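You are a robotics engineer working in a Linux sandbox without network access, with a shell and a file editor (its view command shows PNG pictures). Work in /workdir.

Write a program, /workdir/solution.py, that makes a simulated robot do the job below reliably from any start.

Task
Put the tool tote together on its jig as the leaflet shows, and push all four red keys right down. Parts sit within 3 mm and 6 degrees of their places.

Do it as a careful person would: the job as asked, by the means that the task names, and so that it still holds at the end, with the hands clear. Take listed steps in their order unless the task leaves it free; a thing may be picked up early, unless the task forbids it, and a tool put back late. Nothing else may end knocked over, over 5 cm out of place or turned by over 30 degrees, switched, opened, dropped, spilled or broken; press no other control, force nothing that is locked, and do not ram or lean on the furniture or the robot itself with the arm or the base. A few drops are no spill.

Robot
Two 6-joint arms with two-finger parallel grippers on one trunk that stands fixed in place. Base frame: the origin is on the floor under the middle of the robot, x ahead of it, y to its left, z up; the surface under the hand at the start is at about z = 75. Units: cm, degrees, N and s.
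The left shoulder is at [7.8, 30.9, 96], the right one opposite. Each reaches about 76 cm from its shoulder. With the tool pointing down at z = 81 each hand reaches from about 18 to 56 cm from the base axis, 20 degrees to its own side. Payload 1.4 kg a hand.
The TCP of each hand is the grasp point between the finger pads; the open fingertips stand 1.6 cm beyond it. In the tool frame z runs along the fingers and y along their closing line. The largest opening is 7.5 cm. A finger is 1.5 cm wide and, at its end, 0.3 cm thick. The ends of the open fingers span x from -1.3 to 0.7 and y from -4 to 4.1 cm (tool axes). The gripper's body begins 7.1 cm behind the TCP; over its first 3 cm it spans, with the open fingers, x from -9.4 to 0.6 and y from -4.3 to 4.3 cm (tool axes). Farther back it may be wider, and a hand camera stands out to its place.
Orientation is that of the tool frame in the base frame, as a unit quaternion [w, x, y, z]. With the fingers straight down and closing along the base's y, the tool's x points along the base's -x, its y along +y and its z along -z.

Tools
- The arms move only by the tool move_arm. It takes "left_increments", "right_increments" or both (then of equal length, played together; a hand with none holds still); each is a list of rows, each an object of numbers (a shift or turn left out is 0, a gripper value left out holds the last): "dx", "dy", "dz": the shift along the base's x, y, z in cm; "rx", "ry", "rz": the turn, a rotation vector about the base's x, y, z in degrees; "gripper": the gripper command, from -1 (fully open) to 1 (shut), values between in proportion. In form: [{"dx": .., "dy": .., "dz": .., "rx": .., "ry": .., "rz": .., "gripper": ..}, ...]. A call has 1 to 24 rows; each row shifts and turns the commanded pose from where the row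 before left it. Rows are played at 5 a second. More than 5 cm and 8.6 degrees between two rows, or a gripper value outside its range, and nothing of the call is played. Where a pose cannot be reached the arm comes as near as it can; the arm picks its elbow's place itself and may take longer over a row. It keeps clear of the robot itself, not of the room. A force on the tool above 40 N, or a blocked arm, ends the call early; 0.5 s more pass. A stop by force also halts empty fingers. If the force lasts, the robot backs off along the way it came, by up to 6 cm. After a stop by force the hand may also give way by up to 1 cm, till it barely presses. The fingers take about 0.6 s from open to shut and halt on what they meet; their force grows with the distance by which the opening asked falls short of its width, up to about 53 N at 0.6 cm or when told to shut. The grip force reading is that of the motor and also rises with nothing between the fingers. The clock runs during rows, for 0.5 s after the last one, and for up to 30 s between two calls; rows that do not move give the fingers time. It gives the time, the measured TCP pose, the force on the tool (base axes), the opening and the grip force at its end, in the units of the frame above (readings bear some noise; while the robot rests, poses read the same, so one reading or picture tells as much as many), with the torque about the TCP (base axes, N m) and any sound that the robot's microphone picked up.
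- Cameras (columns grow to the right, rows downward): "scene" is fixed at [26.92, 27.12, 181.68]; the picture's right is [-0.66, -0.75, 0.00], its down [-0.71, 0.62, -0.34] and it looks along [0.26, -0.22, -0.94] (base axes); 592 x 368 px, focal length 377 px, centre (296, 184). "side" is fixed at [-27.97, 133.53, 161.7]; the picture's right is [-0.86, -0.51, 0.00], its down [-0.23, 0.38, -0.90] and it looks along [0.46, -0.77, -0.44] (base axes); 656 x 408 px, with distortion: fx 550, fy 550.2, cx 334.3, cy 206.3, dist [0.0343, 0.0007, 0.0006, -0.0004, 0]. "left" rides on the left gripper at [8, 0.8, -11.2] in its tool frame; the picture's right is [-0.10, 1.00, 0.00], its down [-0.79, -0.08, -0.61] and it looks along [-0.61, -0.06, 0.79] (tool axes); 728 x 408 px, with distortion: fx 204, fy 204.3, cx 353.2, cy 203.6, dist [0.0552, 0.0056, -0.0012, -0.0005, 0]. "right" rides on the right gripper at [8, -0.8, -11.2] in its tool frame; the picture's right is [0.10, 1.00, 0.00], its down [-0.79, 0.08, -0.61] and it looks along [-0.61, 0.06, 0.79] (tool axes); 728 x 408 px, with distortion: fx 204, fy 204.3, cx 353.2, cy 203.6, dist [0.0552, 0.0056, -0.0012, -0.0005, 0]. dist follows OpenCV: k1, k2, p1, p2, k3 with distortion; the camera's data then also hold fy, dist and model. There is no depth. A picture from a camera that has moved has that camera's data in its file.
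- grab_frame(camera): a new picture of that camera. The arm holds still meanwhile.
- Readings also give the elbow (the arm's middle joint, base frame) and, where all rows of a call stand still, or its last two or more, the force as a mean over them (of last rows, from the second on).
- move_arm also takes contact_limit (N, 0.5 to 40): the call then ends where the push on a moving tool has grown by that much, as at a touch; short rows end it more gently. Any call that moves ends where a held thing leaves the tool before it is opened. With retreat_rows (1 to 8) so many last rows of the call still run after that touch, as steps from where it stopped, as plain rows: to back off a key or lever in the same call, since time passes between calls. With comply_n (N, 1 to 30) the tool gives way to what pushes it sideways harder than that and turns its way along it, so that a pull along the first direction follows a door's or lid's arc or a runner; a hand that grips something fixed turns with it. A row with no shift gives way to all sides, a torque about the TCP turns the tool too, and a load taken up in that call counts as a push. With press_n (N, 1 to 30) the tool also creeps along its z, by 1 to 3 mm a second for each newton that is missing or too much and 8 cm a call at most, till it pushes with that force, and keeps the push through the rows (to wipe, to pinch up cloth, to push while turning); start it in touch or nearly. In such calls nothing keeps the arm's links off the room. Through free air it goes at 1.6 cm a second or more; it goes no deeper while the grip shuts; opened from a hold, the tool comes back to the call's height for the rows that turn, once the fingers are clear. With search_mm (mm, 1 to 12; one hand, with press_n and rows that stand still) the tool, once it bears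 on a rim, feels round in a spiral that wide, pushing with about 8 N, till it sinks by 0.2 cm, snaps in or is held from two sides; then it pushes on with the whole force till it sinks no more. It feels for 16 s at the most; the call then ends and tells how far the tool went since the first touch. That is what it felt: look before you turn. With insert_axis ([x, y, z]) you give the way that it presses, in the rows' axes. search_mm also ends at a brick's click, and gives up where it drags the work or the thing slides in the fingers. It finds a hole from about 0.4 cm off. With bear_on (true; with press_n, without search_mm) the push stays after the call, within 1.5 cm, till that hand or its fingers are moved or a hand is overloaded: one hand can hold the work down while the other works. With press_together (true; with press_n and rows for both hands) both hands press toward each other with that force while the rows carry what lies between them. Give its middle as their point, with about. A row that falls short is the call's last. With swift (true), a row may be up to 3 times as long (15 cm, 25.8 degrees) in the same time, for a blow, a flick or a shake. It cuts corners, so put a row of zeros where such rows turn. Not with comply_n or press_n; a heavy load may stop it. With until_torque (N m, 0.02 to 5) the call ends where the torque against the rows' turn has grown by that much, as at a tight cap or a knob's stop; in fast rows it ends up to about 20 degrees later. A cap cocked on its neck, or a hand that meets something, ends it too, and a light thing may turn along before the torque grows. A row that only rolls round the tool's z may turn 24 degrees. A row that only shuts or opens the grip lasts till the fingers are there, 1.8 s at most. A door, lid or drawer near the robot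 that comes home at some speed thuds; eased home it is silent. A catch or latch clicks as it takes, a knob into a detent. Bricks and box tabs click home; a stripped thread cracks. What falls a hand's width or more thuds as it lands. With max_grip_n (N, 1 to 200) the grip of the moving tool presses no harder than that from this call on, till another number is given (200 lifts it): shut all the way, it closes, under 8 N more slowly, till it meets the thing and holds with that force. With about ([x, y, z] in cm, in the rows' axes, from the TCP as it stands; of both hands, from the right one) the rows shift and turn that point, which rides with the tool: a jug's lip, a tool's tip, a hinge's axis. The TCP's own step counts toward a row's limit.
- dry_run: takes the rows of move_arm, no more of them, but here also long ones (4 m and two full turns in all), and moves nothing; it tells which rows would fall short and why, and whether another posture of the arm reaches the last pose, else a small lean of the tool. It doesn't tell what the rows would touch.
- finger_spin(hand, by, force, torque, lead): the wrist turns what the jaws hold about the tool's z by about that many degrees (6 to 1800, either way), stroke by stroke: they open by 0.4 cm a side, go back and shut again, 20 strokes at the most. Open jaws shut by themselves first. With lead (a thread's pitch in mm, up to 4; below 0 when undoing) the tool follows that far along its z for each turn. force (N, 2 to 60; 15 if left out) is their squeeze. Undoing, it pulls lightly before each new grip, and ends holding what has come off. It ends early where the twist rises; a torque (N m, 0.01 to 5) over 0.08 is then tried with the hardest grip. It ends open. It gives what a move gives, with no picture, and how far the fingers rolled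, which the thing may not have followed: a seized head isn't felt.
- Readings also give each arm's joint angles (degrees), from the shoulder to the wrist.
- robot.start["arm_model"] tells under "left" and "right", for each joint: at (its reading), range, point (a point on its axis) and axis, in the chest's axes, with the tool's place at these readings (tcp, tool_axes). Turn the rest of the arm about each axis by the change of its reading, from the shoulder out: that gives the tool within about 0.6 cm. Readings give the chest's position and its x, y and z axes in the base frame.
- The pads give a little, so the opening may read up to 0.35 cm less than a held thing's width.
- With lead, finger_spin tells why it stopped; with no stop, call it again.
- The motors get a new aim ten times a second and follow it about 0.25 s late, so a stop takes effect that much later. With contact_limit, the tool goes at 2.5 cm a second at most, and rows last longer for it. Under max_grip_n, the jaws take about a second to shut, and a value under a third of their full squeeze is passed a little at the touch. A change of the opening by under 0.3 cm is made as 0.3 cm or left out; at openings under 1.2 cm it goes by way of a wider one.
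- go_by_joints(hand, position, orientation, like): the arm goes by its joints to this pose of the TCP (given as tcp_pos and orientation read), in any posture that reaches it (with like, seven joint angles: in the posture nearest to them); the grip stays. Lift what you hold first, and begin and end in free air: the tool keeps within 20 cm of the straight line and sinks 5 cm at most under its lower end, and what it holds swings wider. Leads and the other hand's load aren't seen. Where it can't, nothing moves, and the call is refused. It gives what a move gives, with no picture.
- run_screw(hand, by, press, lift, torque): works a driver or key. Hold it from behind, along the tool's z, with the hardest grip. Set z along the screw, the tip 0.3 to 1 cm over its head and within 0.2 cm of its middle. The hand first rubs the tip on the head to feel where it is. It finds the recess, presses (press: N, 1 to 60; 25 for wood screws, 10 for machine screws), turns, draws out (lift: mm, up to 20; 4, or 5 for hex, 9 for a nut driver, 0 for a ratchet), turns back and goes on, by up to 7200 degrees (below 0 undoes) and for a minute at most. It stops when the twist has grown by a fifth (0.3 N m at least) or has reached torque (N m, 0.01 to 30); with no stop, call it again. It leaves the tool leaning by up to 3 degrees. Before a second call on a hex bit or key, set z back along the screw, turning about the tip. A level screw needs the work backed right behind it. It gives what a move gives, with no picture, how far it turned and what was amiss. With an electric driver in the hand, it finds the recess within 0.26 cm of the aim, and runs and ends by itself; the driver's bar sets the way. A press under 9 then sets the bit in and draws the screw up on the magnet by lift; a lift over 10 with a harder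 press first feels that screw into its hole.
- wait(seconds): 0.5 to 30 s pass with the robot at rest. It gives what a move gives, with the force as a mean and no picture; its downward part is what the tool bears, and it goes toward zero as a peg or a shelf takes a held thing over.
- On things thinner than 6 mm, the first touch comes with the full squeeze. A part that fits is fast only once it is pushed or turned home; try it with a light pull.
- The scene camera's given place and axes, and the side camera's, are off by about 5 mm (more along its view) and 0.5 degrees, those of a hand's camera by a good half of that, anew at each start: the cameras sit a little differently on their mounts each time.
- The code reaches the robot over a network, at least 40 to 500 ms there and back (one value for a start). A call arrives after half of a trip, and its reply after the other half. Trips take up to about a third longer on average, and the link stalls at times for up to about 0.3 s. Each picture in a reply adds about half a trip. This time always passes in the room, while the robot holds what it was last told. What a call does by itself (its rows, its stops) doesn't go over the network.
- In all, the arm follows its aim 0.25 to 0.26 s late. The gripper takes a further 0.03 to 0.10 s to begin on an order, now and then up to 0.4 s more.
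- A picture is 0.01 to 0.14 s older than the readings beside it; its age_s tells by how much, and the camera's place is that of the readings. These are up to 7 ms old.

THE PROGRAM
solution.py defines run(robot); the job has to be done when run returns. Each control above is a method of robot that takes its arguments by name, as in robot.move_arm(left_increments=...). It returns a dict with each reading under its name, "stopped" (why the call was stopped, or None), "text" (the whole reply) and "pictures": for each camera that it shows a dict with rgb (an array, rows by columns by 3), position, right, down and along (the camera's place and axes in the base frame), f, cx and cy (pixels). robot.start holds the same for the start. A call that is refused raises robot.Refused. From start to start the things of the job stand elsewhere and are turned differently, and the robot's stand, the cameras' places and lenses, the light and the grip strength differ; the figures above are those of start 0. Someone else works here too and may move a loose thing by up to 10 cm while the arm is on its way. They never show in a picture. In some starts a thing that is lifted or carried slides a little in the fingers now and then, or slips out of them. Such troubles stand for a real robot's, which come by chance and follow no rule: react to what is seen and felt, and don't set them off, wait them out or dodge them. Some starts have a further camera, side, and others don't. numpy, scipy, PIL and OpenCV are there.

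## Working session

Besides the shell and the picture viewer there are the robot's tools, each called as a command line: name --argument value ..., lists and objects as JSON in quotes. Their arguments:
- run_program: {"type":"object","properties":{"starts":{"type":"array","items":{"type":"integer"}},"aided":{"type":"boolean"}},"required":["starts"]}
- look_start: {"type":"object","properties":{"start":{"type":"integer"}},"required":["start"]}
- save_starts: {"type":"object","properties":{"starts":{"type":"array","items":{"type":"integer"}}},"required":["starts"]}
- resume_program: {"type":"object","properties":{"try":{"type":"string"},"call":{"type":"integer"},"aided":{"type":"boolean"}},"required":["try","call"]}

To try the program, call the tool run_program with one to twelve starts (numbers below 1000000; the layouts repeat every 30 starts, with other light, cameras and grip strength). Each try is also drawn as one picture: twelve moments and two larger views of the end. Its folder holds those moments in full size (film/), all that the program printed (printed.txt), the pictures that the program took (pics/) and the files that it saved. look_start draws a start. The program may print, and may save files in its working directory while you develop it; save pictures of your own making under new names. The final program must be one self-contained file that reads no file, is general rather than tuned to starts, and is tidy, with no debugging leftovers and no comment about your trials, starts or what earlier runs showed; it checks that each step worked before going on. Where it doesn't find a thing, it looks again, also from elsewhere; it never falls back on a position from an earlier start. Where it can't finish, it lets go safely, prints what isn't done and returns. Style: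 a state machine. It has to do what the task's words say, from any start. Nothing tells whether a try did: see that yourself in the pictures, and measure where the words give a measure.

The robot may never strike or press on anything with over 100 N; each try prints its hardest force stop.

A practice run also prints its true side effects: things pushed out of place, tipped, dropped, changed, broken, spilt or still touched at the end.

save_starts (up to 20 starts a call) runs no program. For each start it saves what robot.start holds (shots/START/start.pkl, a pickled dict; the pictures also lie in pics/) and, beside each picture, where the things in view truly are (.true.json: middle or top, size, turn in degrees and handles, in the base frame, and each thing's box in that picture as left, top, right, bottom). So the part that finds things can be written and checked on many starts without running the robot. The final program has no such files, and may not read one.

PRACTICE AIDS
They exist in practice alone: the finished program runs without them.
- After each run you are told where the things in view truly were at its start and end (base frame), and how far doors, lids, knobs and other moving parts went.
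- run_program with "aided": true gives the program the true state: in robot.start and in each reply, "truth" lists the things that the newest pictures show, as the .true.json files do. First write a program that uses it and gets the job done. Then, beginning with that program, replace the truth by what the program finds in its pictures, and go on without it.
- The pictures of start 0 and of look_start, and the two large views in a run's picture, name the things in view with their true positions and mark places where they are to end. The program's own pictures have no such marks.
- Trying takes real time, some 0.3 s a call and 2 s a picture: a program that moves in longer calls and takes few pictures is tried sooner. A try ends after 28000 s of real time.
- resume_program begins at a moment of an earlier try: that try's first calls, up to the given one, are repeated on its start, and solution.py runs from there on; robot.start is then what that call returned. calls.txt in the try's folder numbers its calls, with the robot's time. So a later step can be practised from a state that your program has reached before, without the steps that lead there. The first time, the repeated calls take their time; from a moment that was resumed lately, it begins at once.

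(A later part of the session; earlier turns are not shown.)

```bash
cd /workdir; cat src/55_finder.py src/60_plan.py
```

```text
def unrest(frame, shape):
    """How far a part may be from a guess that has it lying level, in its own axes: more so at the board's rim."""
    points = carry(frame, shape.outline)
    overhangs = (np.abs(points[:, :2] - BOARD_MIDDLE) > BOARD_REACH).any()
    upward, lengthwise = frame[2, :3] ** 2, np.eye(3)[(shape.high - shape.low).argmax()]
    tilts = np.where(lengthwise, 15, 5) if overhangs else 1
    return spread(1.5 * (1 - upward) + (0.3 if overhangs else 0.05) * upward, tilts * (1 - upward) + 8 * upward)


class Finder:
    """Looks in one picture for a part whose place is not known, by its colour and its silhouette."""

    def __init__(self, world, arm, view, part):
        self.world, self.view, self.shape, self.name = world, view, part.shape, part.name
        self.eye, self.solids = view.pose[:3, 3], world.solids(arm)
        self.alike = view.looks_like(part.shape.material).astype(np.uint8)
        self.explained = view.blind_spot([solid for solid in self.solids if solid[0].material == self.shape.material]) > 0
        self.explained |= view.blind_spot(world.hand_solids(arm)) > 1
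        self.probes = part.shape.outline[::len(part.shape.outline) // 70 + 1]
        self.depth = self.off_colour = None

    def on_level(self, rays, height):
        return self.eye + rays * ((height - self.eye[2]) / np.minimum(rays[:, 2:], -1e-3))

    def patches(self, near):
        """Pixels of each unexplained patch of the right colour over the work area, the likeliest first."""
        mask = cv2.morphologyEx(self.alike * ~self.explained, cv2.MORPH_OPEN, np.ones((3, 3)))
        labels, found = cv2.connectedComponents(mask)[1], []
        for label in np.flatnonzero(np.bincount(labels.ravel())[1:] > 30) + 1:
            pixels = np.argwhere(labels == label)[:, ::-1].astype(float)
            spots = self.on_level(self.view.rays(pixels), 1.0)
            rim = (-0.5, -0.5) if self.shape.material == "pine" else (4, 12)
            inside = (np.abs(spots[:, :2] - BOARD_MIDDLE) < BOARD_REACH + rim).all(1)
            inside &= np.linalg.norm(spots - self.eye, axis=1) < 45
            distance = 0 if near is None else np.linalg.norm(spots[:, :2] - near[:2], axis=1).min()
            if inside.sum() > 30 and distance < 2:
                found.append((inside.sum() / (0.3 + distance), pixels[inside]))
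        return [pixels for _, pixels in sorted(found, key=lambda entry: -entry[0])[:4]]

    def score(self, rays, frames):
        """The share of the rays that each pose covers, less what it puts where the part cannot be."""
        origins = np.repeat(carry(inverse(frames), self.eye[None]), len(rays), axis=1)
        directions = rays @ frames[:, :3, :3]
        covered = np.isfinite(self.shape.cast(origins.reshape(-1, 3), directions.reshape(-1, 3))[0])
        points = carry(frames, self.probes)
        pixels = self.view.project(points)
        shows = sample(self.depth, pixels / 4) > np.linalg.norm(points - self.eye, axis=-1) - 0.4
        wrong = np.where(shows & self.view.contains(pixels), sample(self.off_colour, pixels), 0.1)
        sunk = np.minimum(-self.world.gaps(points, enough=0), 0.5)
        return covered.reshape(len(frames), -1).mean(1) - 2 * wrong.mean(1) - 4 * sunk.mean(1)

    def overlaps(self, patch, frames):
        """What each pose's silhouette shares with the patch, over what the two cover together."""
        extent = np.vstack([patch, self.view.project(carry(frames, self.probes)).reshape(-1, 2)])
        low, high = np.clip([extent.min(0) - 2, extent.max(0) + 2], 0, self.view.size - 1).astype(int)
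        stride = int(np.sqrt(np.prod(high - low) / 8000)) + 1
        pixels = np.mgrid[low[0]:high[0] + 1:stride, low[1]:high[1] + 1:stride].reshape(2, -1).T
        pixels = pixels[~self.explained[pixels[:, 1], pixels[:, 0]]]
        rays, alike = self.view.rays(pixels.astype(float)), self.alike[pixels[:, 1], pixels[:, 0]] > 0
        own = alike & (cKDTree(patch).query(pixels, distance_upper_bound=2)[0] < 2)
        depth = cast(self.solids, self.eye, rays)[0]
        hits = np.array([cast([(self.shape, frame)], self.eye, rays)[0] < depth + 0.2 for frame in frames])
        return (hits & alike).sum(1) / np.maximum((hits | own).sum(1), 1)

    def stretch(self, patch, start, sigmas):
        """Adjusts a pose until its silhouette reaches as far as the patch does, in every direction."""
        def flatten(points):
            local = carry(inverse(self.view.pose), points)
            return local[:, :2] / np.maximum(local[:, 2:], 1e-3) * self.view.focal

        def misfit(step):
            beyond = (flatten(carry(start @ twist(step * sigmas), points)) @ directions).max(0) - reach.max(0) - 0.5
            return np.r_[np.where(cut_off, np.minimum(beyond, 0), beyond), step]

        points, flat = np.vstack(self.shape.corners), flatten(self.eye + self.view.rays(patch))
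        angles = np.arange(24) * 15 * DEG
        directions = np.linalg.inv(np.linalg.cholesky(np.cov(flat.T) + np.eye(2))).T @ [np.cos(angles), np.sin(angles)]
        directions /= np.linalg.norm(directions, axis=0)
        reach = flat @ directions
        tips = patch[reach.argmax(0)]
        cut_off = ~self.view.contains(tips, 3) | (sample(self.depth, tips / 4) < np.linalg.norm(start[:3, 3] - self.eye) - 4)
        return start @ twist(least_squares(misfit, np.zeros(6), loss="soft_l1", max_nfev=25).x * sigmas)

    def guesses(self, patch):
        """Poses that could account for a patch, each with a bonus for being likely."""
        middle = (self.shape.low + self.shape.high) / 2
        size = np.linalg.norm(self.shape.high - middle)
        headings = spin("z", np.linspace(0, 2 * np.pi, int(9 * size), endpoint=False))
        all_rays = self.view.rays(patch)
        rays = all_rays[::len(patch) // 160 + 1]
        sigmas = spread((0.3, 0.3, 0.01), (0.1, 0.1, 20 / size))
        for k, rest in enumerate(KINDS[self.name].rests):
            spots = self.on_level(all_rays, carry(rest, middle[None])[0, 2])
            spots = spots[np.unique(np.floor(spots[:, :2] / (0.4 + size / 25)), axis=0, return_index=True)[1]]
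            centred = pose(rest[:3, :3]) @ shift(-middle)
            frames = (shift(spots[::len(spots) // 70 + 1])[:, None] @ headings).reshape(-1, 4, 4)
            scores = np.concatenate([self.score(rays[::3], batch @ centred)
                                     for batch in np.array_split(frames, len(frames) // 1500 + 1)])
            first = frames[scores.argmax()]
            second = frames[(scores - (frames[:, :3, 0] @ first[:3, 0] > 0.7)).argmax()]
            for start in (first, second):
                found = climb(lambda trials: self.score(rays, trials @ centred), start, np.diag(sigmas ** 2), 3, 120)
                yield found @ centred, 0.03 * (k == 0)
                yield self.stretch(patch, found @ centred, unrest(found @ centred, self.shape)), 0.03 * (k == 0)
        if self.name == "key":
            yield from ((shift(RACK[0], RACK[1] + y, 3 - KEY_NECK), 0.05) for y in POCKETS)

    def candidates(self, near=None):
        """Up to three different poses that fit the likeliest patch, each with its merit."""
        for patch in self.patches(near):
            if self.depth is None:
                grid = self.view.grid(4)
                depth = cast(self.solids, self.eye, self.view.rays(grid.reshape(-1, 2)))[0].reshape(grid.shape[:2])
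                self.depth = cv2.erode(np.minimum(depth, 999).astype(np.float32), np.ones((2, 2)))
                self.off_colour = np.clip(cv2.distanceTransform(1 - self.alike, cv2.DIST_L2, 3) / 3 - 0.25, 0, 1)
            frames, bonuses = map(np.array, zip(*self.guesses(patch)))
            merits, found = self.overlaps(patch, frames) + bonuses, []
            for k in np.argsort(-merits):
                alike = [frames[k] @ turn for turn in KINDS[self.name].turns]
                if merits[k] > max(0.35, merits.max() - 0.15) and all(
                        np.abs(apart(frame, other) / spread(0.6, 15)).max() > 1 for frame in alike for other, _ in found):
                    found.append((frames[k], merits[k]))
            if found:
                return found[:3]
        return []

# ---------------------------------------------------------------- keeping clear of things

class Grasp(NamedTuple):
    """A way to take a part: the turn under which it is seen, the tool's pose on it, and the opening."""
    merit: float
    arm: Arm
    part: Body
    turn: np.ndarray
    hold: np.ndarray
    opening: float


def gripped_width(part, hold):
    return (part.shape.high - part.shape.low)[gripped_axis(hold)]


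def backed_off(tool, distance):
    """The tool drawn back, half along its fingers and half upward."""
    back = Z - 0.7 * tool[:3, 2]
    return shift(np.multiply.outer(distance, back / np.linalg.norm(back))) @ tool


class Planner:
    """Checks and finds ways for a hand, and for what it carries, among the known bodies."""

    def __init__(self, world):
        self.world = world
        self.surroundings = [(Shape([box(17.5, 60, -90, 90, -BOARD_THICKNESS, 27)], "white", 50), SAME)]

    def arm_gaps(self, arm, angles, opening, ignore=(), load=None, more=()):
        """The least gap of the hand, its load and the forearm in each posture; the board may come nearer."""
        world = self.world
        points = hand_points(opening) if load is None else np.vstack([hand_points(opening), load])
        points = carry(arm.place(angles), points)
        joints = carry(arm.base, arm.joint_lines(angles)[0])
        limbs = np.concatenate([np.linspace(joints[..., k, :], joints[..., k + 1, :], 5, axis=-2) for k in (2, 3)], -2)
        more, ignore = [*more, *self.surroundings], [*ignore, world.fixed[0]]
        beside = (np.abs(points[..., :2] - BOARD_MIDDLE) - BOARD_REACH).max(-1)
        above = np.minimum(np.maximum(points[..., 2], beside), points[..., 2] + BOARD_THICKNESS)
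        return np.min([world.gaps(points, ignore, 3.0, more).min(-1), above.min(-1) + 0.6,
                       world.gaps(limbs, ignore, 8.0, more).min(-1) - 5], axis=0)

    def in_the_way(self, arm, tools=()):
        """The solids of the other arm and its load, where it is and at further poses."""
        other = self.world.other(arm)
        return [solid for tool in (other.pose, *tools) for solid in self.world.arm_solids(other, tool)
                + ([(other.held.shape, tool @ other.held.local)] if other.held else [])]

    def ladder(self, arm, foot, opening, load):
        """Postures that rise from a pose for as long as they stay clear, aslant if they must, and their gaps."""
        ladders = []
        for slant in 0.3 * np.array([0 * Z, -X, Y, -Y, X]):
            rungs = arm.angles_for(shift(np.outer(np.arange(0, 26, 0.8), Z + slant)) @ foot)
            rungs = np.clip(rungs, np.minimum(arm.lowest, rungs[0]), np.maximum(arm.highest, rungs[0]))
            gaps = self.arm_gaps(arm, rungs, opening, load=load, more=self.in_the_way(arm))
            clear = np.minimum.accumulate(gaps) > min(gaps[0] - 0.2, 0.8)
            ladders.append((rungs[clear], gaps[clear]))
            if clear.all():
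                break
        return max(ladders, key=lambda ladder: len(ladder[0]))

    def travel(self, arm, goal, opening=None):
        """Takes the hand to a pose by the lowest way that is clear: up, across by the joints, and down."""
        if arm.room(arm.angles_for(goal)) < -3:
            raise Setback(f"the {arm.name} arm cannot reach that far")
        load = carry(arm.held.local, arm.held.shape.outline) if arm.held else np.zeros((0, 3))
        widest = max(arm.opening, opening or 0)
        ladders = [self.ladder(arm, arm.pose, arm.opening, load), self.ladder(arm, goal, opening or arm.opening, load)]
        levels = [carry(arm.place(rungs), np.vstack([hand_points(widest), load]))[..., 2].min(1) for rungs, _ in ladders]
        for level in (-9, 3, 6, 9, 12, 15, 18, 21, 25, 30):
            (up, up_gaps), (down, down_gaps) = [[column[:np.sum(heights < level) + 1] for column in ladder]
                                                for ladder, heights in zip(ladders, levels)]
            across = np.linspace(up[-1], down[-1], int(np.abs(up[-1] - down[-1]).max() / (2 * DEG)) + 2)
            gaps = self.arm_gaps(arm, across, widest, load=load, more=self.in_the_way(arm))
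            if gaps.min() > 1.8:
                break
        else:
            raise Setback(f"no clear way for the {arm.name} arm")
        for leg, gaps, width in ((up, up_gaps, None), (across, gaps, opening), (down[::-1], down_gaps, None)):
            if len(leg) > 1:
                arm.sweep(leg, 2.6 if gaps.min() > 1.5 else 1.3, width)

    def shown(self, arm, spots, tools, margin):
        """For each pose of an open hand, which spots lie within its picture and not behind its fingers."""
        eye, hand = arm.mount[:3, 3], self.world.hand_solids(arm, SAME, OPEN - margin / 25)
        free = np.isinf(cast(hand, eye, (carry(inverse(tools), spots) - eye).reshape(-1, 3))[0])
        return free.reshape(len(tools), -1) & arm.lens.contains(arm.lens.project(spots, tools @ arm.mount), margin)

    def vantage(self, arm, spots, toward, distance, busy=()):
        """A pose from which the camera sees the spots, as nearly as it can from the given side and
        distance, and clear of the poses that the other hand is about to take."""
        world, other = self.world, self.world.other(arm)
        tools = np.array([tool_at((0, 0, 0), heading, lean)
                          for heading in range(-90, 91, 15) for lean in range(-12, 61, 12)])
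        sights = np.array([(across, -up, 1) for across in (-0.9, -0.45, 0, 0.45, 0.9) for up in (0.15, 0.55)])
        sights /= np.linalg.norm(sights, axis=1, keepdims=True)
        cameras, scales = tools @ arm.mount, np.array([1, 1.25, 1.55])[:, None, None]
        lines = sights @ np.swapaxes(cameras[:, :3, :3], 1, 2)
        eyes = spots.mean(0) - distance * scales[..., None] * lines
        tools = (shift(eyes - cameras[:, None, :3, 3]) @ tools[:, None]).reshape(-1, 4, 4)
        eyes, angles = eyes.reshape(-1, 3), arm.angles_for(tools)
        costs = np.arccos(np.clip(-lines @ toward / np.linalg.norm(toward), -1, 1)) + 0.6 * (scales - sights[:, 2])
        costs = costs.ravel() + 4 * (1 - self.shown(arm, spots, tools, 25).mean(1))
        costs += 0.08 * np.linalg.norm(angles - arm.angles, axis=1)
        order = np.argsort(costs)
        order = order[arm.room(angles[order]) > 3]
        more = self.in_the_way(arm, busy) if len(busy) else []
        solids = [body.solid for body in world.bodies] + (world.arm_solids(other) if len(busy) else [])
        for batch in np.array_split(order, len(order) // 150 + 1):
            batch = batch[world.gaps(carry(tools[batch], hand_points(OPEN)[::11]), more=more + self.surroundings).min(1) > 2.5]
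            if not len(batch):
                continue
            sight = (spots - eyes[batch, None]).reshape(-1, 3)
            far = np.linalg.norm(sight, axis=1)
            hidden = cast(solids, np.repeat(eyes[batch], len(spots), 0), sight / far[:, None])[0] < far - 0.3
            hidden = hidden.reshape(len(batch), -1).mean(1)
            for k in np.argsort(costs[batch] + 3 * hidden)[:25]:
                if hidden[k] < 0.6 and self.arm_gaps(arm, angles[batch[k]], OPEN, more=more) > 2.2:
                    if not len(busy) or self.arms_pass(arm, angles[batch[k]], busy):
                        return tools[batch[k]]
        return None

    def arms_pass(self, arm, angles, busy):
        """Whether the robot lets an arm take a posture, with room to spare, and the other one its poses."""
        other = self.world.other(arm)
        postures = np.vstack([other.angles, other.angles_for(busy)])
        forearms = [np.linspace(*np.moveaxis(which.joint_lines(at)[0][..., 2:4, :], -2, 0), 8).reshape(-1, 3)
                    for which, at in ((arm, angles), (other, postures))]
        if cKDTree(forearms[0]).query(forearms[1])[0].min() < 20:
            return False
        own = arm.rows(np.linspace(arm.angles, angles + (3 * DEG * -arm.sign, 0, 0, 0, 0, 0), 8), (99, 180))
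        theirs = other.rows(postures, (99, 180))
        reply = arm.robot.dry_run(**{arm.name + "_increments": own + [{}] * len(theirs),
                                     other.name + "_increments": [{}] * len(own) + theirs})
        return "other arm" not in reply["text"]

    def approach(self, part, hold):
        """How far the hand must back off from a hold to be clear of the part."""
        distances = np.arange(2, 9, 0.5)
        tips = carry(inverse(part.pose) @ backed_off(part.pose @ hold, distances), hand_points(0.0)[:40])
        clear = part.shape.distance(tips.reshape(-1, 3)).reshape(len(distances), -1).min(1) > 0.9
        return distances[np.argmax(clear)]

    def merit(self, arm, tools, opening, ignore):
        """From 0 to 1 by how easily the hand gets to these poses; below 0 if it does not."""
        angles = arm.angles_for(tools)
        room = (arm.room(angles).min() + 2) / 10
        return room if room < 0 else min(room, (self.arm_gaps(arm, angles, opening, ignore).min() - 0.1) / 0.6, 1)

    def grasps(self, arm, part, holds, place=None):
        """The ways to take a part where it is, or at another place, with one of the holds; the best first."""
        found = []
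        for (rank, hold), turn in itertools.product(enumerate(holds), KINDS[part.name].turns):
            tool = (part.pose if place is None else place) @ turn @ hold
            if tool[2, 2] > -0.4 or abs(tool[2, 1]) > 0.6:
                continue
            for slack, loss in ((2.2, 0), (1.4, 0.1), (0.8, 0.3)):
                opening = gripped_width(part, hold) + slack
                merit = self.merit(arm, backed_off(tool, np.array([0, 1, 2, 3.5])), opening, [part])
                if merit > 0:
                    found.append(Grasp(merit - loss - 0.15 * rank / len(holds), arm, part, turn, hold, opening))
                if merit > 0.85:
                    break
        return sorted(found, key=lambda grasp: -grasp.merit)

    def free_places(self, part, arm, holds):
        """Poses on the board in front of the tote from which the arm can take a part with one of the holds."""
        rest = KINDS[part.name].rests[0]
        if part.name == "key":
            spots = [(x, y + 3 * arm.sign) for x in (-13, -16.5) for y in (0, -5, 5, -10, 10)]
            headings = [-90 - arm.sign * angle for angle in (20, -5, 50)]
        else:
            spots, headings = [(-2, 41), (-4, 39), (-1, 43), (-14.5, 8), (-17, 8)], (0, 90)
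        for spot, heading in itertools.product(spots, headings):
            place = shift(*spot, 0) @ spin("z", heading * DEG) @ rest
            points = carry(place, part.shape.outline)
            if (np.abs(points[:, :2] - BOARD_MIDDLE) < BOARD_REACH).all() and \
                    self.world.gaps(points, [part, self.world.fixed[0]]).min() > (2.5 if part.name == "key" else 1.2):
                if any(grasp.merit > 0.6 for grasp in self.grasps(arm, part, holds, place)):
                    yield place

    def relay(self, part, arm, holds):
        """A grasp on a part, and where to set it down so that the arm can then take it with one of the holds."""
        lifts = [grasp for mover in self.world.arms for grasp in self.grasps(mover, part, KINDS[part.name].lifts)]
        places = list(itertools.islice(self.free_places(part, arm, holds), 12)) if lifts else []
        for grasp in sorted(lifts, key=lambda grasp: -grasp.merit):
            on_edge = abs(part.pose[2, gripped_axis(holds[0])]) > 0.7
            for place, turn, tilt in itertools.product(places, KINDS[part.name].turns, (48, -48) if on_edge else (0,)):
                place = place @ turn @ spin("z" if part.name == "key" else "x", tilt * DEG)
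                place = shift(0, 0, -carry(place, part.shape.points)[:, 2].min()) @ place
                tools = backed_off(place @ grasp.hold, np.array([0, 2, 4]))
                if tools[0, 2, 2] < -0.4 and self.merit(grasp.arm, tools, gripped_width(part, grasp.hold) + 0.8, [part]) > 0.4:
                    return grasp, place
        return None
```

```bash
cd /workdir; cat src/70_skills.py src/80_job.py
```

```text
# ---------------------------------------------------------------- looking, taking and putting down

SLIP = spread((0.06, 0.01, 0.06), (0.2, 0.8, 0.3))
SLID = spread((0.5, 0.02, 0.5), (0.3, 6, 0.5))
NUDGED = spread((0.25, 0.25, 0.03), (0.7, 0.7, 4))
JOSTLED = spread((0.02, 0.02, 0.005), (0.15, 0.05, 0.1))


def centre_of(part):
    return part.pose @ shift((part.shape.low + part.shape.high) / 2)


def top_of(part):
    """Points spread over the upper half of a part."""
    spots = carry(part.pose, np.array(list(itertools.product(*np.linspace(part.shape.low, part.shape.high, 3).T))))
    return spots[spots[:, 2] > spots[:, 2].mean() + 0.2]


def upright_at(part):
    return shift(centre_of(part)[:3, 3])


def sway(*shifts):
    """Two small shifts to wiggle a part by."""
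    return np.c_[np.array(shifts), np.zeros((2, 3))]


def rock(pivot, *turns):
    """Two small turns about a point to wiggle a part by."""
    return np.c_[np.cross(pivot, turns), np.array(turns)]


class Handling:
    """Single actions of the hands, each checked by the cameras."""

    def __init__(self, world):
        self.world, self.planner, self.observer = world, Planner(world), None

    def park(self, arm):
        if np.abs(arm.angles - arm.parked()).max() > 5 * DEG:
            self.planner.travel(arm, arm.place(arm.parked()))

    def go(self, arm, goal, opening=None):
        """Travels with one arm, once the other is out of the way."""
        self.observer = None
        self.park(self.world.other(arm))
        self.planner.travel(arm, goal, opening)

    def post_observer(self, arm, tools, spots, toward, distance):
        """Brings the idle hand to where its camera sees the other one at work."""
        observer = self.world.other(arm)
        tool = self.planner.vantage(observer, np.array(spots, float), np.array(toward), distance, tools)
        if tool is not None:
            self.planner.travel(observer, tool, OPEN)
            self.observer = observer

    def find(self, arm, view, part, near=None):
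        """Looks for a part in a picture, and keeps the pose whose silhouette and edges agree best."""
        world, part.known = self.world, False
        before, outcomes = world.save(), []
        for place, merit in Finder(world, arm, view, part).candidates(near):
            world.assume(part, place, np.minimum(unrest(place, part.shape), spread(0.4, 10)), place)
            world.absorb(arm, view)
            outcomes.append((merit + 0.7 * view.shares.get(part, 0), world.save(), view.shares))
            world.restore(before)
        if outcomes:
            _, best, view.shares = max(outcomes, key=lambda outcome: outcome[0])
            world.restore(best)
        view.pose = arm.camera
        return part.known

    def observe(self, arm, fingers=False):
        """Looks, forgets loose parts that are gone from their places, and finds lost ones."""
        view = self.world.look(arm, fingers)
        if view.fit < POOR_FIT:
            return view
        for part in self.world.parts[1:]:
            if part.known and not part.holder and not part.slot and np.linalg.norm(part.pose[:3, 3] - view.pose[:3, 3]) < 35:
                presence = self.world.presence(arm, view, part)
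                part.known = presence is None or presence > 0.35 or view.shares.get(part, 0) > 0.5
        for part in self.world.parts[1:]:
            if not part.known and not self.find(arm, view, part):
                continue
        return view

    def inspect(self, arm, part):
        """Looks closely at a loose part from above and works out anew how it lies, until all of it is in view."""
        for toward in (Z, Z - 0.4 * X, Z + 0.4 * Y):
            middle, spots = centre_of(part)[:3, 3], top_of(part)
            tool = self.planner.vantage(arm, spots, toward, 15 + 0.25 * np.ptp(spots, axis=0).max())
            if tool is None:
                continue
            self.go(arm, tool, OPEN)
            part.known = False
            view = self.world.look(arm)
            if not self.find(arm, view, part, middle):
                raise Setback(f"a {part.name} is no longer where it was")
            if self.planner.shown(arm, top_of(part), arm.pose[None], 6).all() and view.shares.get(part, 0) > 0.6:
                return

    def confirm(self, arm, part):
        """Makes sure that a part still is where the hand is going."""
        before = part.pose
        self.world.loosen([part], 0.1 * NUDGED, upright_at(part))
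        view = self.observe(arm)
        if not part.known or np.abs(apart(part.pose, before) / spread(1.0, 20)).max() > 1:
            raise Setback(f"a {part.name} is no longer where it was")
        return view

    def take(self, grasp):
        _, arm, part, turn, hold, opening = grasp
        self.world.relabel(part, turn)
        self.go(arm, backed_off(part.pose @ hold, self.planner.approach(part, hold)), opening)
        self.confirm(arm, part)
        arm.settle(backed_off(part.pose @ hold, self.planner.approach(part, hold)), 0.2, 1.5, tries=2)
        arm.slide(part.pose @ hold, 0.8)
        self.confirm(arm, part)
        arm.settle(part.pose @ hold, 0.1, 1.0, CONTACT[:3, 3], 3)
        arm.grip(0)
        if abs(arm.opening - gripped_width(part, hold) + 0.1) > 0.3:
            arm.grip(opening)
            arm.slide(backed_off(arm.pose, 4))
            raise Setback(f"the fingers did not close on the {part.name}")
        self.seize(arm, part, hold)

    def pick(self, grasp):
        self.take(grasp)
        grasp.arm.slide(shift(0, 0, 2.2) @ grasp.arm.pose, 0.6)
        self.watch(grasp.arm)

    def seize(self, arm, part, hold):
        """The pads have centred and squared the part between them."""
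        local = inverse(arm.pose @ CONTACT) @ part.pose
        axis = local[:3, gripped_axis(hold)]
        local = twist(np.r_[0, 0, 0, np.cross(axis, Y) * np.sign(axis[1])]) @ local
        local[1, 3] = 0
        self.world.assume(part, arm.pose @ CONTACT @ local, spread((0.05, 0.04, 0.05), (0.5, 0.5, 0.7)), arm.pose @ CONTACT, arm)
        arm.held, arm.width = part, arm.opening

    def watch(self, arm):
        """Measures how the part sits in the fingers."""
        part = arm.held
        if arm.opening < arm.width - 0.5:
            arm.held, part.holder, part.known = None, None, False
            raise Setback(f"the {part.name} slipped out of the fingers")
        for fitted in self.world.parts:
            if fitted.slot:
                self.world.loosen([fitted], JOSTLED)
        self.world.loosen([part], SLIP * (1 if self.observer else 0.3), arm.pose @ CONTACT)
        for _ in range(2):
            slid = [self.world.recapture(eye, self.observe(eye), part, SLID, arm.pose @ CONTACT)
                    for eye in (self.observer, arm) if eye]
            if not slid[-1]:
                break

    def offset(self, arm, goal, spot=(0, 0, 0)):
        """What is left to go for a spot of the held part: shift and turn."""
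        return apart(goal @ shift(spot), arm.held.pose @ shift(spot))

    def move(self, arm, goal, pace=0.8, touching=False):
        arm.slide(goal @ inverse(arm.held.local), pace, touching)

    def bring(self, arm, goal, shifts, turns=0.7, spot=(0, 0, 0)):
        """Brings the held part to a pose in free air, until the pictures show it there."""
        for _ in range(3):
            local = arm.held.local
            arm.settle(goal @ inverse(local), shifts, turns, carry(local, np.array([spot]))[0])
            self.watch(arm)
            if (np.abs(self.offset(arm, goal, spot)) < 1.3 * spread(shifts, turns)).all():
                return True
        return False

    def stroke(self, arm, start, end, spot, force, wiggle=None):
        """Moves the held part from one pose to another, while in touch, and wiggles a spot of it if asked."""
        count = 12 if wiggle is not None else rows_for([start, end], 0.25) + 1
        frames = between(start, end, np.minimum(np.arange(1, count + 1) / (count - 1), 1))
        if wiggle is not None:
            phase = np.arange(1, count + 1) / count * 2 * np.pi
            steps = np.outer(np.sin(2 * phase), wiggle[0]) + np.outer(np.sin(3 * phase), wiggle[1])
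            frames = twist(steps) @ frames
        path = arm.angles_for(frames @ inverse(arm.held.local))
        arm.follow(path, True, lead=arm.give(path, force, carry(arm.held.local, np.array([spot]))[0]))

    def insert(self, arm, goal, way, spot, depth, stride, most, wiggle):
        """Slides the held part along a way until a spot of it is within a depth of its goal.

        Where it sticks, the push grows up to the most and the part is wiggled. Returns whether it got there.
        """
        force, left = 0.0, self.offset(arm, goal, spot)[:3] @ way
        while left > depth:
            step = min(left - depth + 0.15, stride)
            self.stroke(arm, shift(-left * way) @ goal, shift((step - left) * way) @ goal, spot, force * way,
                        wiggle if force else None)
            before, left = left, self.offset(arm, goal, spot)[:3] @ way
            if before - left > 0.4 * step:
                force = max(force - 1.0, 0)
            elif force < most:
                force += 1.0
            else:
                return False
        return True

    def let_go(self, arm, slack=1.2):
        part = arm.held
        arm.grip(arm.width + slack)
        self.world.assume(part, part.pose, spread(0.15, 2), upright_at(part))
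        arm.held = None
        arm.slide(backed_off(arm.pose, 4), 0.8)

    def set_down(self, arm, place):
        part = arm.held
        self.go(arm, shift(0, 0, 1.5) @ place @ inverse(part.local))
        self.watch(arm)
        self.bring(arm, shift(0, 0, 0.6) @ place, 0.25, 2)
        self.move(arm, shift(0, 0, -0.05) @ place, touching=True)
        self.let_go(arm, 0.8)

    def press(self, arm, tool, spot, direction, forces):
        """Pushes with the shut fingertips, from a pose in touch, with one force after the other."""
        angles = arm.angles_for(tool)
        leads = np.array([arm.give(angles, force * direction, spot) for force in forces])
        arm.follow(np.tile(angles, (len(forces), 1)), True, lead=leads)

# ---------------------------------------------------------------- the job

def kit():
    """The bottom, the parts that stand in the jig's holders, and the loose ones."""
    end, side, divider, key = end_shape(), side_shape(), divider_shape(), key_shape()
    return [Body("bottom", bottom_shape(), SAME),
            Body("end", end, shift(5, 22.2, 0)), Body("end", end, shift(5, -22.2, 0) @ HALF_TURN),
            Body("side", side, shift(0, -30, 0)), Body("side", side, shift(0, -36, 0) @ HALF_TURN),
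            Body("divider", divider, shift(5, 29, 0)), Body("divider", divider, shift(5, 34.5, 0)),
            Body("handle", handle_shape()), *(Body("key", key) for _ in range(4))]


class Job:
    """The state machine: each state is a method that returns the next one."""

    def __init__(self, robot):
        self.robot = robot
        self.world = World([Body(name, shape, shift(*place, 0)) for name, shape, place in jig_shapes()], kit())
        first = 6 * len(self.world.parts)
        self.world.arms = [Arm(robot, "left", SAME, first), Arm(robot, "right", SAME, first + len(Arm.DOUBT))]
        self.hands = Handling(self.world)
        self.planner = self.hands.planner
        self.slots = leaflet()
        self.slots[0].part, self.world.parts[0].slot = self.world.parts[0], self.slots[0]
        self.slot = self.grasp = self.place = self.inspected = None

    @property
    def arm(self):
        return self.world.arms[self.slot.sign < 0]

    def find_jig(self):
        for arm in self.world.arms:
            arm.sweep(np.linspace(arm.angles, arm.parked(), 5))
        base, match = self.world.find_jig(View(self.robot.grab_frame(camera="scene")["pictures"]["scene"]))
        for arm in self.world.arms:
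            arm.base = base
            arm.refresh()
        for part in self.world.parts[:7]:
            self.world.loosen([part], spread((0.15, 0.06, 0.01), (0.3, 0.1, 0.4)))
        return self.survey

    def survey(self):
        left, right = self.world.arms
        for arm, place, heading, lean in ((right, (-9, -26, 19), 0, 10), (right, (-9, -12, 18), 20, 15),
                                          (left, (-9, 15, 19), -15, 12), (left, (-9, 35, 19), 0, 10)):
            self.hands.go(arm, tool_at(place, heading, lean))
            self.world.look(arm, fingers=True)
        self.hands.observe(left)
        for place, heading, lean in (((-4, 26, 19), -50, 14), ((-7, 19, 18), 0, 10)):
            self.hands.go(left, tool_at(place, heading, lean))
            self.hands.observe(left)
        return self.next_slot

    def next_slot(self):
        self.slot = next((slot for slot in self.slots if slot.part is None), None)
        return self.fetch if self.slot else None

    def fetch(self):
        slot, arm = self.slot, self.arm
        holds = [hold for hold in slot.holds if self.planner.merit(arm, slot.way @ hold, 0.0, self.world.parts) > 0]
        parts = [part for part in self.world.parts if part.name == slot.kind and part.known and not part.slot]
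        plans = [(grasp, None) for part in parts for grasp in self.planner.grasps(arm, part, holds)[:1]]
        if not any(grasp.merit > 0.4 for grasp, _ in plans):
            plans += filter(None, (self.planner.relay(part, arm, holds) for part in parts))
        self.grasp, self.place = max(plans, key=lambda plan: plan[0].merit + 0.3 * (plan[0].part is self.inspected))
        part = self.grasp.part
        if slot.kind in ("key", "handle") and part is not self.inspected:
            self.hands.inspect(self.grasp.arm, part)
            self.inspected = part
            return self.fetch
        self.inspected = None
        self.hands.pick(self.grasp)
        return self.carry_over if self.place is None else self.relay

    def relay(self):
        self.hands.set_down(self.grasp.arm, self.place)
        return self.fetch

    def carry_over(self):
        self.hands.go(self.arm, self.slot.way[0] @ inverse(self.arm.held.local))
        return getattr(self, "fit_" + self.slot.kind)

    def post_observer(self, spots, toward, distance):
        self.hands.post_observer(self.arm, self.slot.way @ inverse(self.arm.held.local), spots, toward, distance)
        self.hands.watch(self.arm)

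    def fit_end(self):
        hands, arm, slot, s = self.hands, self.arm, self.slot, self.slot.sign
        mortise, inward, wiggle = (0, 0, 3.1), -s * Y, sway(0.2 * X, 0.15 * Z)
        self.post_observer([(x, 15.2 * s, z) for x in (-4, 0, 4) for z in (4, 9)], (-0.4, -s, 0.7), 20)
        hands.bring(arm, shift(0, 5.6 * s, 0.4) @ slot.goal, 0.15, 1, mortise)
        hands.bring(arm, shift(0, 5.3 * s, 0.06) @ slot.goal, (0.08, 0.15, 0.06), 0.7, mortise)
        for depth in (4.2, 2.0, 0.05):
            entered = hands.insert(arm, shift(0, 0, 0.05) @ slot.goal, inward, mortise, depth, 0.7, 3, wiggle)
            hands.watch(arm)
        return self.release

    def fit_key(self):
        hands, arm, slot, s = self.hands, self.arm, self.slot, self.slot.sign
        tip, level = (0, 0, -2.6), slot.nominal[2, 3]
        hands.watch(arm)
        hands.bring(arm, shift(0, 0.15 * s, 3.2) @ slot.goal, (0.1, 0.1, 0.15), 1.2, tip)
        for depth in (1.8, 0.1):
            entered = hands.insert(arm, slot.goal, -Z, tip, depth, 0.7, 3, sway(0.15 * X, 0.15 * Y))
            hands.watch(arm)
        return self.release

    def fit_side(self):
        hands, arm, slot = self.hands, self.arm, self.slot
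        s, middle = np.sign(slot.nominal[0, 3]), (0, 0, 0)
        self.post_observer([(5 * s, y, z) for y in (-10, 9.9) for z in (12.5, 15)], (-1, 0.5, 1), 24)
        hands.bring(arm, shift(-0.15 * s, 0, 8.7) @ slot.goal, (0.1, 0.08, 0.2), 0.5, middle)
        for bias, depth in ((0.15, 7.3), (0.15, 5.9), (0, 3), (0, 0.05)):
            entered = hands.insert(arm, shift(-bias * s, 0, 0) @ slot.goal, -Z, middle, depth, 0.6, 3, sway(0.1 * X, 0.15 * Y))
            hands.watch(arm)
        return self.release

    def fit_divider(self):
        hands, arm, slot = self.hands, self.arm, self.slot
        y, middle = slot.nominal[1, 3], (0, 0, 0)
        self.post_observer([(x, y, z) for x in (-4.6, 4.6) for z in (9, 11)], (-1, -0.3, 1), 18)
        hands.bring(arm, shift(0, 0, 5.4) @ slot.goal, (0.08, 0.05, 0.15), 0.5, middle)
        for depth in (4.2, 0.05):
            entered = hands.insert(arm, slot.goal, -Z, middle, depth, 0.6, 3, sway(0.1 * X, 0.2 * Y))
            hands.watch(arm)
        return self.release

    def fit_handle(self):
        hands, arm, slot, tip = self.hands, self.arm, self.slot, (-15, 0, 0)
        self.post_observer([(x, y, HANDLE_Z + z) for x, z in ((-1.2, 0), (0, 0.9)) for y in (12, 14, 17)], (-1, 0.3, 0.5), 20)
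        hands.bring(arm, shift(0, 27, 0) @ slot.goal, (0.1, 0.2, 0.1), 0.7, tip)
        for depth, stride in ((24.5, 0.7), (18, 1.5), (12, 1.5)):
            entered = hands.insert(arm, slot.goal, -Y, tip, depth, stride, 3, sway(0.2 * X, 0.2 * Z))
            hands.watch(arm)
        hands.let_go(arm)
        return self.regrip_handle

    def regrip_handle(self):
        part = self.grasp.part
        self.hands.observe(self.arm)
        self.grasp = next(grasp for grasp in self.planner.grasps(self.arm, part, HANDLE_END_HOLDS) if grasp.turn is SAME)
        self.hands.take(self.grasp)
        return self.push_handle

    def push_handle(self):
        hands, arm, slot, tip = self.hands, self.arm, self.slot, (-15, 0, 0)
        wiggle = rock((0, END_Y, HANDLE_Z), 0.9 * DEG * X, 0.9 * DEG * Z)
        tools = shift(np.outer((12, 0), Y)) @ slot.goal @ inverse(arm.held.local)
        hands.post_observer(arm, tools, [(x, y, HANDLE_Z + z) for x, z in ((-1.2, 0), (0, 0.9)) for y in (-9.9, -8, -5)], (-1, 0.3, 0.7), 18)
        hands.watch(arm)
        hands.insert(arm, slot.goal, -Y, tip, 5.9, 1.5, 3, wiggle)
        hands.watch(arm)
        hands.bring(arm, shift(0, 5.6, 0) @ slot.goal, (0.12, 0.3, 0.12), 1.5, tip)
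        for depth in (3.5, 0.1):
            entered = hands.insert(arm, slot.goal, -Y, tip, depth, 0.7, 3, wiggle)
            hands.watch(arm)
        return self.release

    def release(self):
        part = self.arm.held
        self.hands.let_go(self.arm)
        part.slot, self.slot.part = self.slot, part
        self.hands.observe(self.arm)
        if self.hands.observer:
            self.hands.observe(self.hands.observer)
        return self.seat_key if part.name == "key" else self.next_slot

    def seat_key(self):
        hands, arm, key, s = self.hands, self.arm, self.slot.part, self.slot.sign
        corner = (-0.4, 0, 1.5)
        top = carry(key.pose, np.array([(0, 0, 2.6)]))[0]
        tools = [tool_at(top + (0, (1.15 * np.cos(lean * DEG) - 0.6) * s, 0), -90 * s, lean, 180) @ shift(-np.array(corner))
                 for lean in (8, 15, 22, 30, 40)]
        tool = next(tool for tool in tools if arm.room(arm.angles_for(shift(0, 0, 1.5) @ tool)) > 0)
        arm.grip(0)
        arm.slide(shift(0, 0.5 * s, 2.0) @ tool)
        hands.observe(arm)
        arm.settle(shift(0, 0, 0.5) @ tool, 0.08, 1, corner)
        hands.observe(arm)
        hands.press(arm, tool, corner, -Z, [0, 2, 5, 9, 12, 12, 12, 8, 4, 0])
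        self.world.loosen([key], spread((0.02, 0.02, 0.3), 0.5))
        arm.slide(backed_off(tool, 4))
        hands.observe(arm)
        return self.next_slot
```

```bash
cd /workdir; cat dev/dbg.py dev/ed.py dev/ck.py dev/build.py dev/c6.py; ls dev runs; cat dev/ov.py
```

```text
"""dev harness: logging, overlays, checkpoints"""
import sys,os,pickle,time,copy
sys.path.insert(0,'/workdir/dev')
import tote
from tote import *
np.set_printoptions(precision=2,suppress=True,linewidth=220)
class Proxy:
    def __init__(s,robot): s.r=robot; s.start=robot.start; s.Refused=robot.Refused; s.n=0; s.truth=robot.start.get('truth'); s.pic=None; s.t=0; s.last=None
    def __getattr__(s,k):
        if k.startswith('__'): raise AttributeError(k)
        def f(**kw):
            s.n+=1; r=getattr(s.r,k)(**kw)
            if r.get('truth'): s.truth=r['truth']
            if k=='grab_frame': s.pic=r['pictures'][kw['camera']]
            elif k!='dry_run': s.t=r.get('t',s.t); s.last=r
            if k not in ('grab_frame','dry_run') and (r['stopped'] or 'out of reach' in r['text'] or 'ound' in r['text'] or 'heard' in r['text']): log('!!',r['stopped'],[l for l in r['text'].split('\n') if not l.startswith(('left_','right_','chest','t:','truth'))][:4])
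            return r
        return f
    def __reduce__(s): return (Dummy,())
class Dummy: pass
P=None
def log(*a):
    with open('log.txt','a') as f: print(f'[{P.n if P else 0}]',*a,file=f)
def overlay(world,arm,v,sc=1,rgb=None):
    rgb=np.clip(v.smooth-12,0,255) if rgb is None else rgb
    im=cv2.resize((255*(rgb[:,:,::-1]/255.)**.7).astype(np.uint8),None,fx=sc,fy=sc,interpolation=cv2.INTER_CUBIC)
    so=world.solids(arm); wh,k,X_,u,n=v.edges(so,range(len(so)-1))
    for x,i in zip(((u+.5)*sc-.5).round().astype(int),wh):
        c=(0,255,0) if i>=len(world.fixed) else (255,255,0)
        im[x[1]:x[1]+1+(sc>1),x[0]:x[0]+1+(sc>1)]=c
    return np.ascontiguousarray(im[::-1,::-1])
_look=World.look; NL=[0]
def look(s,arm,*a,**k):
    os.makedirs('L',exist_ok=True); t=time.process_time(); pre=s.save(); pre=(pre[0].astype(np.float64),[{k_:(v_ if not isinstance(v_,(Body,Arm,Shape,Proxy)) else ('ref',(s.parts+s.arms).index(v_)) if v_ in s.parts+s.arms else 'keep') for k_,v_ in d.items()} for d in pre[1]])
    v=_look(s,arm,*a,**k); dt=time.process_time()-t
    post=s.save(); post=(post[0],[{k_:(v_ if not isinstance(v_,(Body,Arm,Shape,Proxy)) else ('ref',(s.parts+s.arms).index(v_)) if v_ in s.parts+s.arms else 'keep') for k_,v_ in d.items()} for d in post[1]])
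    pic=dict(P.pic); rgb=pic.pop('rgb'); pic['png']=cv2.imencode('.png',rgb,[cv2.IMWRITE_PNG_COMPRESSION,1])[1]
    pickle.dump(dict(pre=pre,post=post,pic=pic,arm=arm.name,args=(a,k),truth=P.truth,cam=v.pose),open(f'L/{P.n:04d}.pkl','wb'))
    if not os.path.exists('L/world.pkl'): pickle.dump(s,open('L/world.pkl','wb'))
    log('look',arm.name,'fit %.2f'%v.fit,'%.1fs'%dt,' '.join('%s:%.2f'%(b.name,q) for b,q in v.shares.items() if q is not None and b.block is not None))
    return v
def install(robot):
    global P
    P=Proxy(robot); World.look=look; return P
def load(run,n,which='post',w=None):
    w=w or pickle.load(open(f'{run}/L/world.pkl','rb')); d=pickle.load(open(f'{run}/L/{int(n):04d}.pkl','rb')); th=w.parts+w.arms
    w.cov=d[which][0]
    for t,st in zip(th,d[which][1]):
        for k,v in st.items():
            if isinstance(v,str) and v=='keep': continue
            setattr(t,k,th[v[1]] if isinstance(v,tuple) and len(v)==2 and isinstance(v[0],str) and v[0]=='ref' else v)
    pic=d['pic']; pic['rgb']=cv2.imdecode(pic['png'],1); v=View(pic); v.rgb=pic['rgb']; arm=[a for a in w.arms if a.name==d['arm']][0]; v.pose=arm.camera
    class Rb:
        def grab_frame(s,camera): return dict(pictures={camera:pic})
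    arm.robot=Rb()
    return w,arm,v,d

# ---- job harness
def fmt(T):
    r=Rotation.from_matrix(T[:3,:3]).as_rotvec()/DEG
    return '(%.2f %.2f %.2f)'%tuple(T[:3,3])
def d6(d): return '(%.2f %.2f %.2f | %.1f %.1f %.1f)'%tuple(d/spread(1,1))
NAMES={'tote end':'end','tote side':'side','tote divider':'divider','tote handle':'handle','tenon key':'key','tote bottom':'bottom'}
def versus(part):
    if not P.truth or not hasattr(P,'B'): return ''
    c=centre_of(part)[:3,3]; ts=[t for t in P.truth if NAMES.get(t['name'])==part.name]
    if not ts: return ''
    t=min(ts,key=lambda t:np.linalg.norm(np.array(t['centre'])-P.B-c)); p=np.array(t['centre'])-P.B
    return 'true(%.1f %.1f %.1f y%.0f t%.0f) est-true(%.2f %.2f %.2f)'%(*p,t['yaw'],t['tilt'],*(c-p))
def trace(cls,name,after):
    f=getattr(cls,name)
    def g(s,*a,**k):
        r=f(s,*a,**k); after(s,r,*a,**k); return r
    setattr(cls,name,g)
def traces():
    def slide(s,r,goal,pace=0,touching=False): log(' slide',s.name[0],'T' if touching else '','to',fmt(goal),'miss',d6(s.miss(goal)),'F',s.force.round(0))
    trace(Arm,'slide',slide)
    trace(Arm,'grip',lambda s,r,o:log(' grip',s.name[0],o,'->',s.opening))
    trace(Planner,'travel',lambda s,r,arm,goal,o=None:log(' travel',arm.name[0],fmt(goal),'miss',d6(arm.miss(goal)),'room %.0f'%arm.room(arm.angles)))
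    def watch(s,r,arm,o=None):
        p=arm.held; G=P.job.grasp; J=P.job
        log(' watch',p.name,'at',d6(apart(p.pose,J.slot.goal)),'inhand',d6(apart(inverse(CONTACT)@p.local@G.hold@CONTACT,SAME)),versus(p))
    trace(Handling,'watch',watch)
    trace(Handling,'stroke',lambda s,r,arm,a,b,spot,force=0,wiggle=None:log(' stroke f',np.round(force,1),'W' if wiggle is not None else '','to',d6(apart(b@shift(spot),P.job.slot.goal@shift(spot)))[:18],'at',d6(-s.offset(arm,P.job.slot.goal,spot)),'F',arm.force.round(0)))
    trace(Handling,'press',lambda s,r,arm,tool,spot,d,f:log(' press',f,'miss',d6(arm.miss(tool,spot)),'F',arm.force.round(0),P.job.slot.part and versus(P.job.slot.part)))
    trace(Handling,'post_observer',lambda s,r,*a:log(' observer',s.observer and fmt(s.observer.camera)))
    def follow(s,r,*a,**k):
        with open('K.pkl','ab') as f: pickle.dump((s.name,s.angles,s.aim,s.force,P.last[s.name+'_ft_torque'],s.side,s.bias,s.held and s.held.name,a[1:],a[0]),f)
    trace(Arm,'follow',follow)
    trace(World,'recapture',lambda s,r,arm,v,p,*a:(r or v.shares.get(p,1)<.65) and log(' recapture',arm.name,p.name,r,'%.2f'%v.shares.get(p,-1)))
    trace(Handling,'confirm',lambda s,r,arm,p:log(' confirm',p.name,fmt(p.pose),versus(p)))
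    trace(Handling,'find',lambda s,r,arm,v,p,near=None:r and log(' find',p.name,fmt(p.pose),p.pose[2,:3],'yaw %.0f'%np.degrees(np.arctan2(*(-p.pose[1::-1,2] if p.name=='key' else p.pose[1::-1,0]))),versus(p)))
def drive(robot,resume=None,stop=None):
    import traceback
    rb=install(robot); traces(); os.makedirs('C',exist_ok=True)
    if resume:
        import glob
        job,name,rb.n,B=pickle.load(open(glob.glob(f'/workdir/runs/{resume[0]}*/C/{resume[1]:04d}*.pkl')[0],'rb')); job.robot=rb
        if B is not None: rb.B=B
        for a in job.world.arms:
            a.robot=rb
            if not hasattr(a,'lens'): a.lens=Lens(pickle.load(open('/workdir/shots/0/start.pkl','rb'))['pictures'][a.name])
        fresh=leaflet()
        for a,b in zip(job.slots,fresh): a.offsets,a.holds,a.nominal=b.offsets,b.holds,b.nominal
        state=getattr(job,name)
    else:
        job=Job(rb); state=job.find_jig
        e=[t for t in rb.truth or [] if t['name']=='tote end']
        if len({tuple(t['centre']) for t in e})==2: rb.B=np.array([e[0]['centre'][0]-5,np.mean(list({t['centre'][1] for t in e})),76.1])
    rb.job=job
    try:
        while state:
            log('==',state.__name__,job.slot and job.slot.label,'t=%.0f'%rb.t,*([d6(apart(job.slot.part.pose,job.slot.nominal)),versus(job.slot.part)] if job.slot and job.slot.part else []))
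            pickle.dump((job,state.__name__,rb.n,getattr(rb,'B',None)),open(f'C/{rb.n:04d}.pkl','wb'))
            if stop and stop(job,state.__name__): break
            state=job.step(state) if hasattr(job,'step') else state()
    except Exception: log(traceback.format_exc()); print(traceback.format_exc()[-600:])
    return job
def sub(f,a,b,n=1):
    f='/workdir/src/'+[x for x in sorted(__import__('os').listdir('/workdir/src')) if x.startswith(f)][0] if f[0].isdigit() else f
    s=open(f).read(); assert a in s,(f,a); open(f,'w').write(s.replace(a,b) if n==0 else s.replace(a,b,n))
def cut(f,start,end,new):
    f='/workdir/src/'+[x for x in sorted(__import__('os').listdir('/workdir/src')) if x.startswith(f)][0] if f[0].isdigit() else f
    s=open(f).read(); i=s.index(start); e=s.index(end,i+1) if end else len(s); open(f,'w').write(s[:i]+new+s[e:])
import sys,glob; sys.path.insert(0,'/workdir/dev')
from dbg import *
def ck(run,n=None):
    f=sorted(glob.glob(f'/workdir/runs/{run}*/C/*.pkl')); f=f[-1] if n is None else [x for x in f if int(x[-8:-4])==n][0]
    job,name,n,B=pickle.load(open(f,'rb')); return job
def why(pl,arm,goal,opening=None):
    load=carry(arm.held.local,arm.held.shape.outline) if arm.held else None; widest=max(arm.opening,opening or 0)
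    for level in (-9,3,6,9,12,15,18,21,25):
        legs=pl.way(arm,goal,level,widest,load)
        print(level,'up',pl.arm_gaps(arm,legs[0],arm.opening,load=load).round(1)[:12],'across %.1f'%pl.arm_gaps(arm,legs[1],widest,load=load).min(),'down',pl.arm_gaps(arm,legs[2],opening or arm.opening,load=load).round(1)[-12:])
import glob
open('/workdir/dev/tote.py','w').write(''.join(open(f).read() for f in sorted(glob.glob('/workdir/src/*.py'))).rstrip()+'\n')
"""planner test on the true layouts"""
import sys; sys.path.insert(0,'dev')
from b3 import *
def job_for(i):
    st=pickle.load(open(f'shots/{i}/start.pkl','rb'))
    class Rb: start=st
    j=Job(Rb()); w=j.world; B,tr=truth(things(i)); ks=iter(w.parts[8:])
    for a in w.arms: a.base=inverse(shift(B)); a.angles=a.parked(); a.refresh()
    for n,p,yaw,tilt in tr:
        if n=='handle': T=shift(p)@spin('z',yaw*DEG); b=w.parts[7]
        else:
            b=next(ks); T=shift(p) if tilt<10 else shift(p)@spin('z',(yaw-90)*DEG)@spin('x',90*DEG)@(QUARTER_TURN if p[2]>1 else SAME)
        w.assume(b,T,spread(.1,1))
    return j
def fit(j,k,part): s=j.slots[k]; s.part=part; part.slot=s; part.local=s.nominal
def options(j,k,parts):
    j.slot=s=j.slots[k]; arm=j.arm; pl=j.planner
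    holds=[h for h in s.holds if pl.merit(arm,s.way@h,0.0,j.world.parts)>0]; out=[]
    for p in parts:
        g=pl.grasps(arm,p,holds); r=pl.relay(p,arm,holds)
        out.append('(%.0f,%.0f)'%tuple(p.pose[:2,3])+('D%.1f'%g[0].merit if g else '')+('R%.1f'%r[0].merit if r else '-'))
    return f'{len(holds)}h '+' '.join(out)
if __name__=='__main__':
  for i in (map(int,sys.argv[1:]) if len(sys.argv)>1 else range(30)):
    j=job_for(i); P_=j.world.parts; t=time.time()
    fit(j,1,P_[1]); fit(j,2,P_[2]); a=options(j,3,P_[8:]); b=options(j,4,P_[8:9])
    for k,p in zip((5,6,7,8),(4,3,5,6)): fit(j,k,P_[p])
    print(i,a,'|',b,'|',options(j,9,P_[7:8]),'%.0fs'%(time.time()-t))
dev:
__pycache__
a1.py
a10.py
a2.py
a3.py
a4.py
a5.py
a6.py
a7.py
a8.py
a9.py
arm.py
b1.py
b2.py
b3.py
b4.py
b5.py
ba.pkl
ba.py
ba2.py
build.py
c1.py
c2.py
c3.py
c4.py
c5.py
c6.py
c7.py
ck.py
d1.py
d2.py
d3.py
d4.py
d5.py
dbg.py
ed.py
edge.py
ex.py
fing.py
fix.py
geo.py
grip.pkl
grip.py
kin.py
model.py
ov.py
sheet.py
tones.pkl
tote.py
zo.py
zoom.py

runs:
003_start0
004_start0
005_start0
006_start0
007_start0
008_start0
008_start24
008_start8
009_start0
010_start0
011_start0
012_start0
013_start0
014_start0
015_start0
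016_start0
017_start0
018_start0
019_start0
020_start0
021_start0
"""ov.py run n[,x,y,scale] ...  -> v/a.png   (n: call number; suffix r = raw, p = before the fit)"""
import sys; sys.path.insert(0,'/workdir/dev')
from dbg import *
import glob
run=glob.glob('/workdir/runs/'+sys.argv[1]+'*')[0]; ims=[]; W,H=728,408
for a in sys.argv[2:]:
    q=a.split(','); n=int(q[0].rstrip('rp')); have=sorted(int(f[-8:-4]) for f in glob.glob(run+'/L/0*.pkl')+glob.glob(run+'/L/1*.pkl')); n=max([h for h in have if h<=n] or have[:1])
    w,arm,v,d=load(run,n,'pre' if 'p' in q[0] else 'post')
    x,y,sc=[float(t) for t in q[1:]] if len(q)>1 else (363.5,203.5,1)
    M=np.array([[-sc,0,W/2-.5+sc*(727-x)],[0,-sc,H/2-.5+sc*(407-y)]],float)
    im=cv2.warpAffine(np.ascontiguousarray((255*(v.rgb[:,:,::-1]/255.)**.7).astype(np.uint8)),M,(W,H),flags=cv2.INTER_CUBIC)
    if 'r' not in q[0]:
        so=w.solids(arm); wh,k,X_,u,nn=v.edges(so,range(len(so)-1))
        for p,i in zip((u@M[:,:2].T+M[:,2]).round().astype(int),wh):
            c=(0,255,0) if i>=len(w.fixed) else (255,255,0)
            if sc>1.5: cv2.circle(im,tuple(map(int,p)),1,c,-1)
            elif 0<=p[0]<W and 0<=p[1]<H: im[p[1],p[0]]=c
    cv2.putText(im,f'{n} {arm.name}',(5,15),0,0.5,(0,255,255),1); ims.append(im)
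if len(ims)>1 and len(ims)%2: ims.append(ims[0]*0)
cv2.imwrite('/workdir/v/a.png',np.vstack([np.hstack(ims[i:i+2]) for i in range(0,len(ims),2)]))
```

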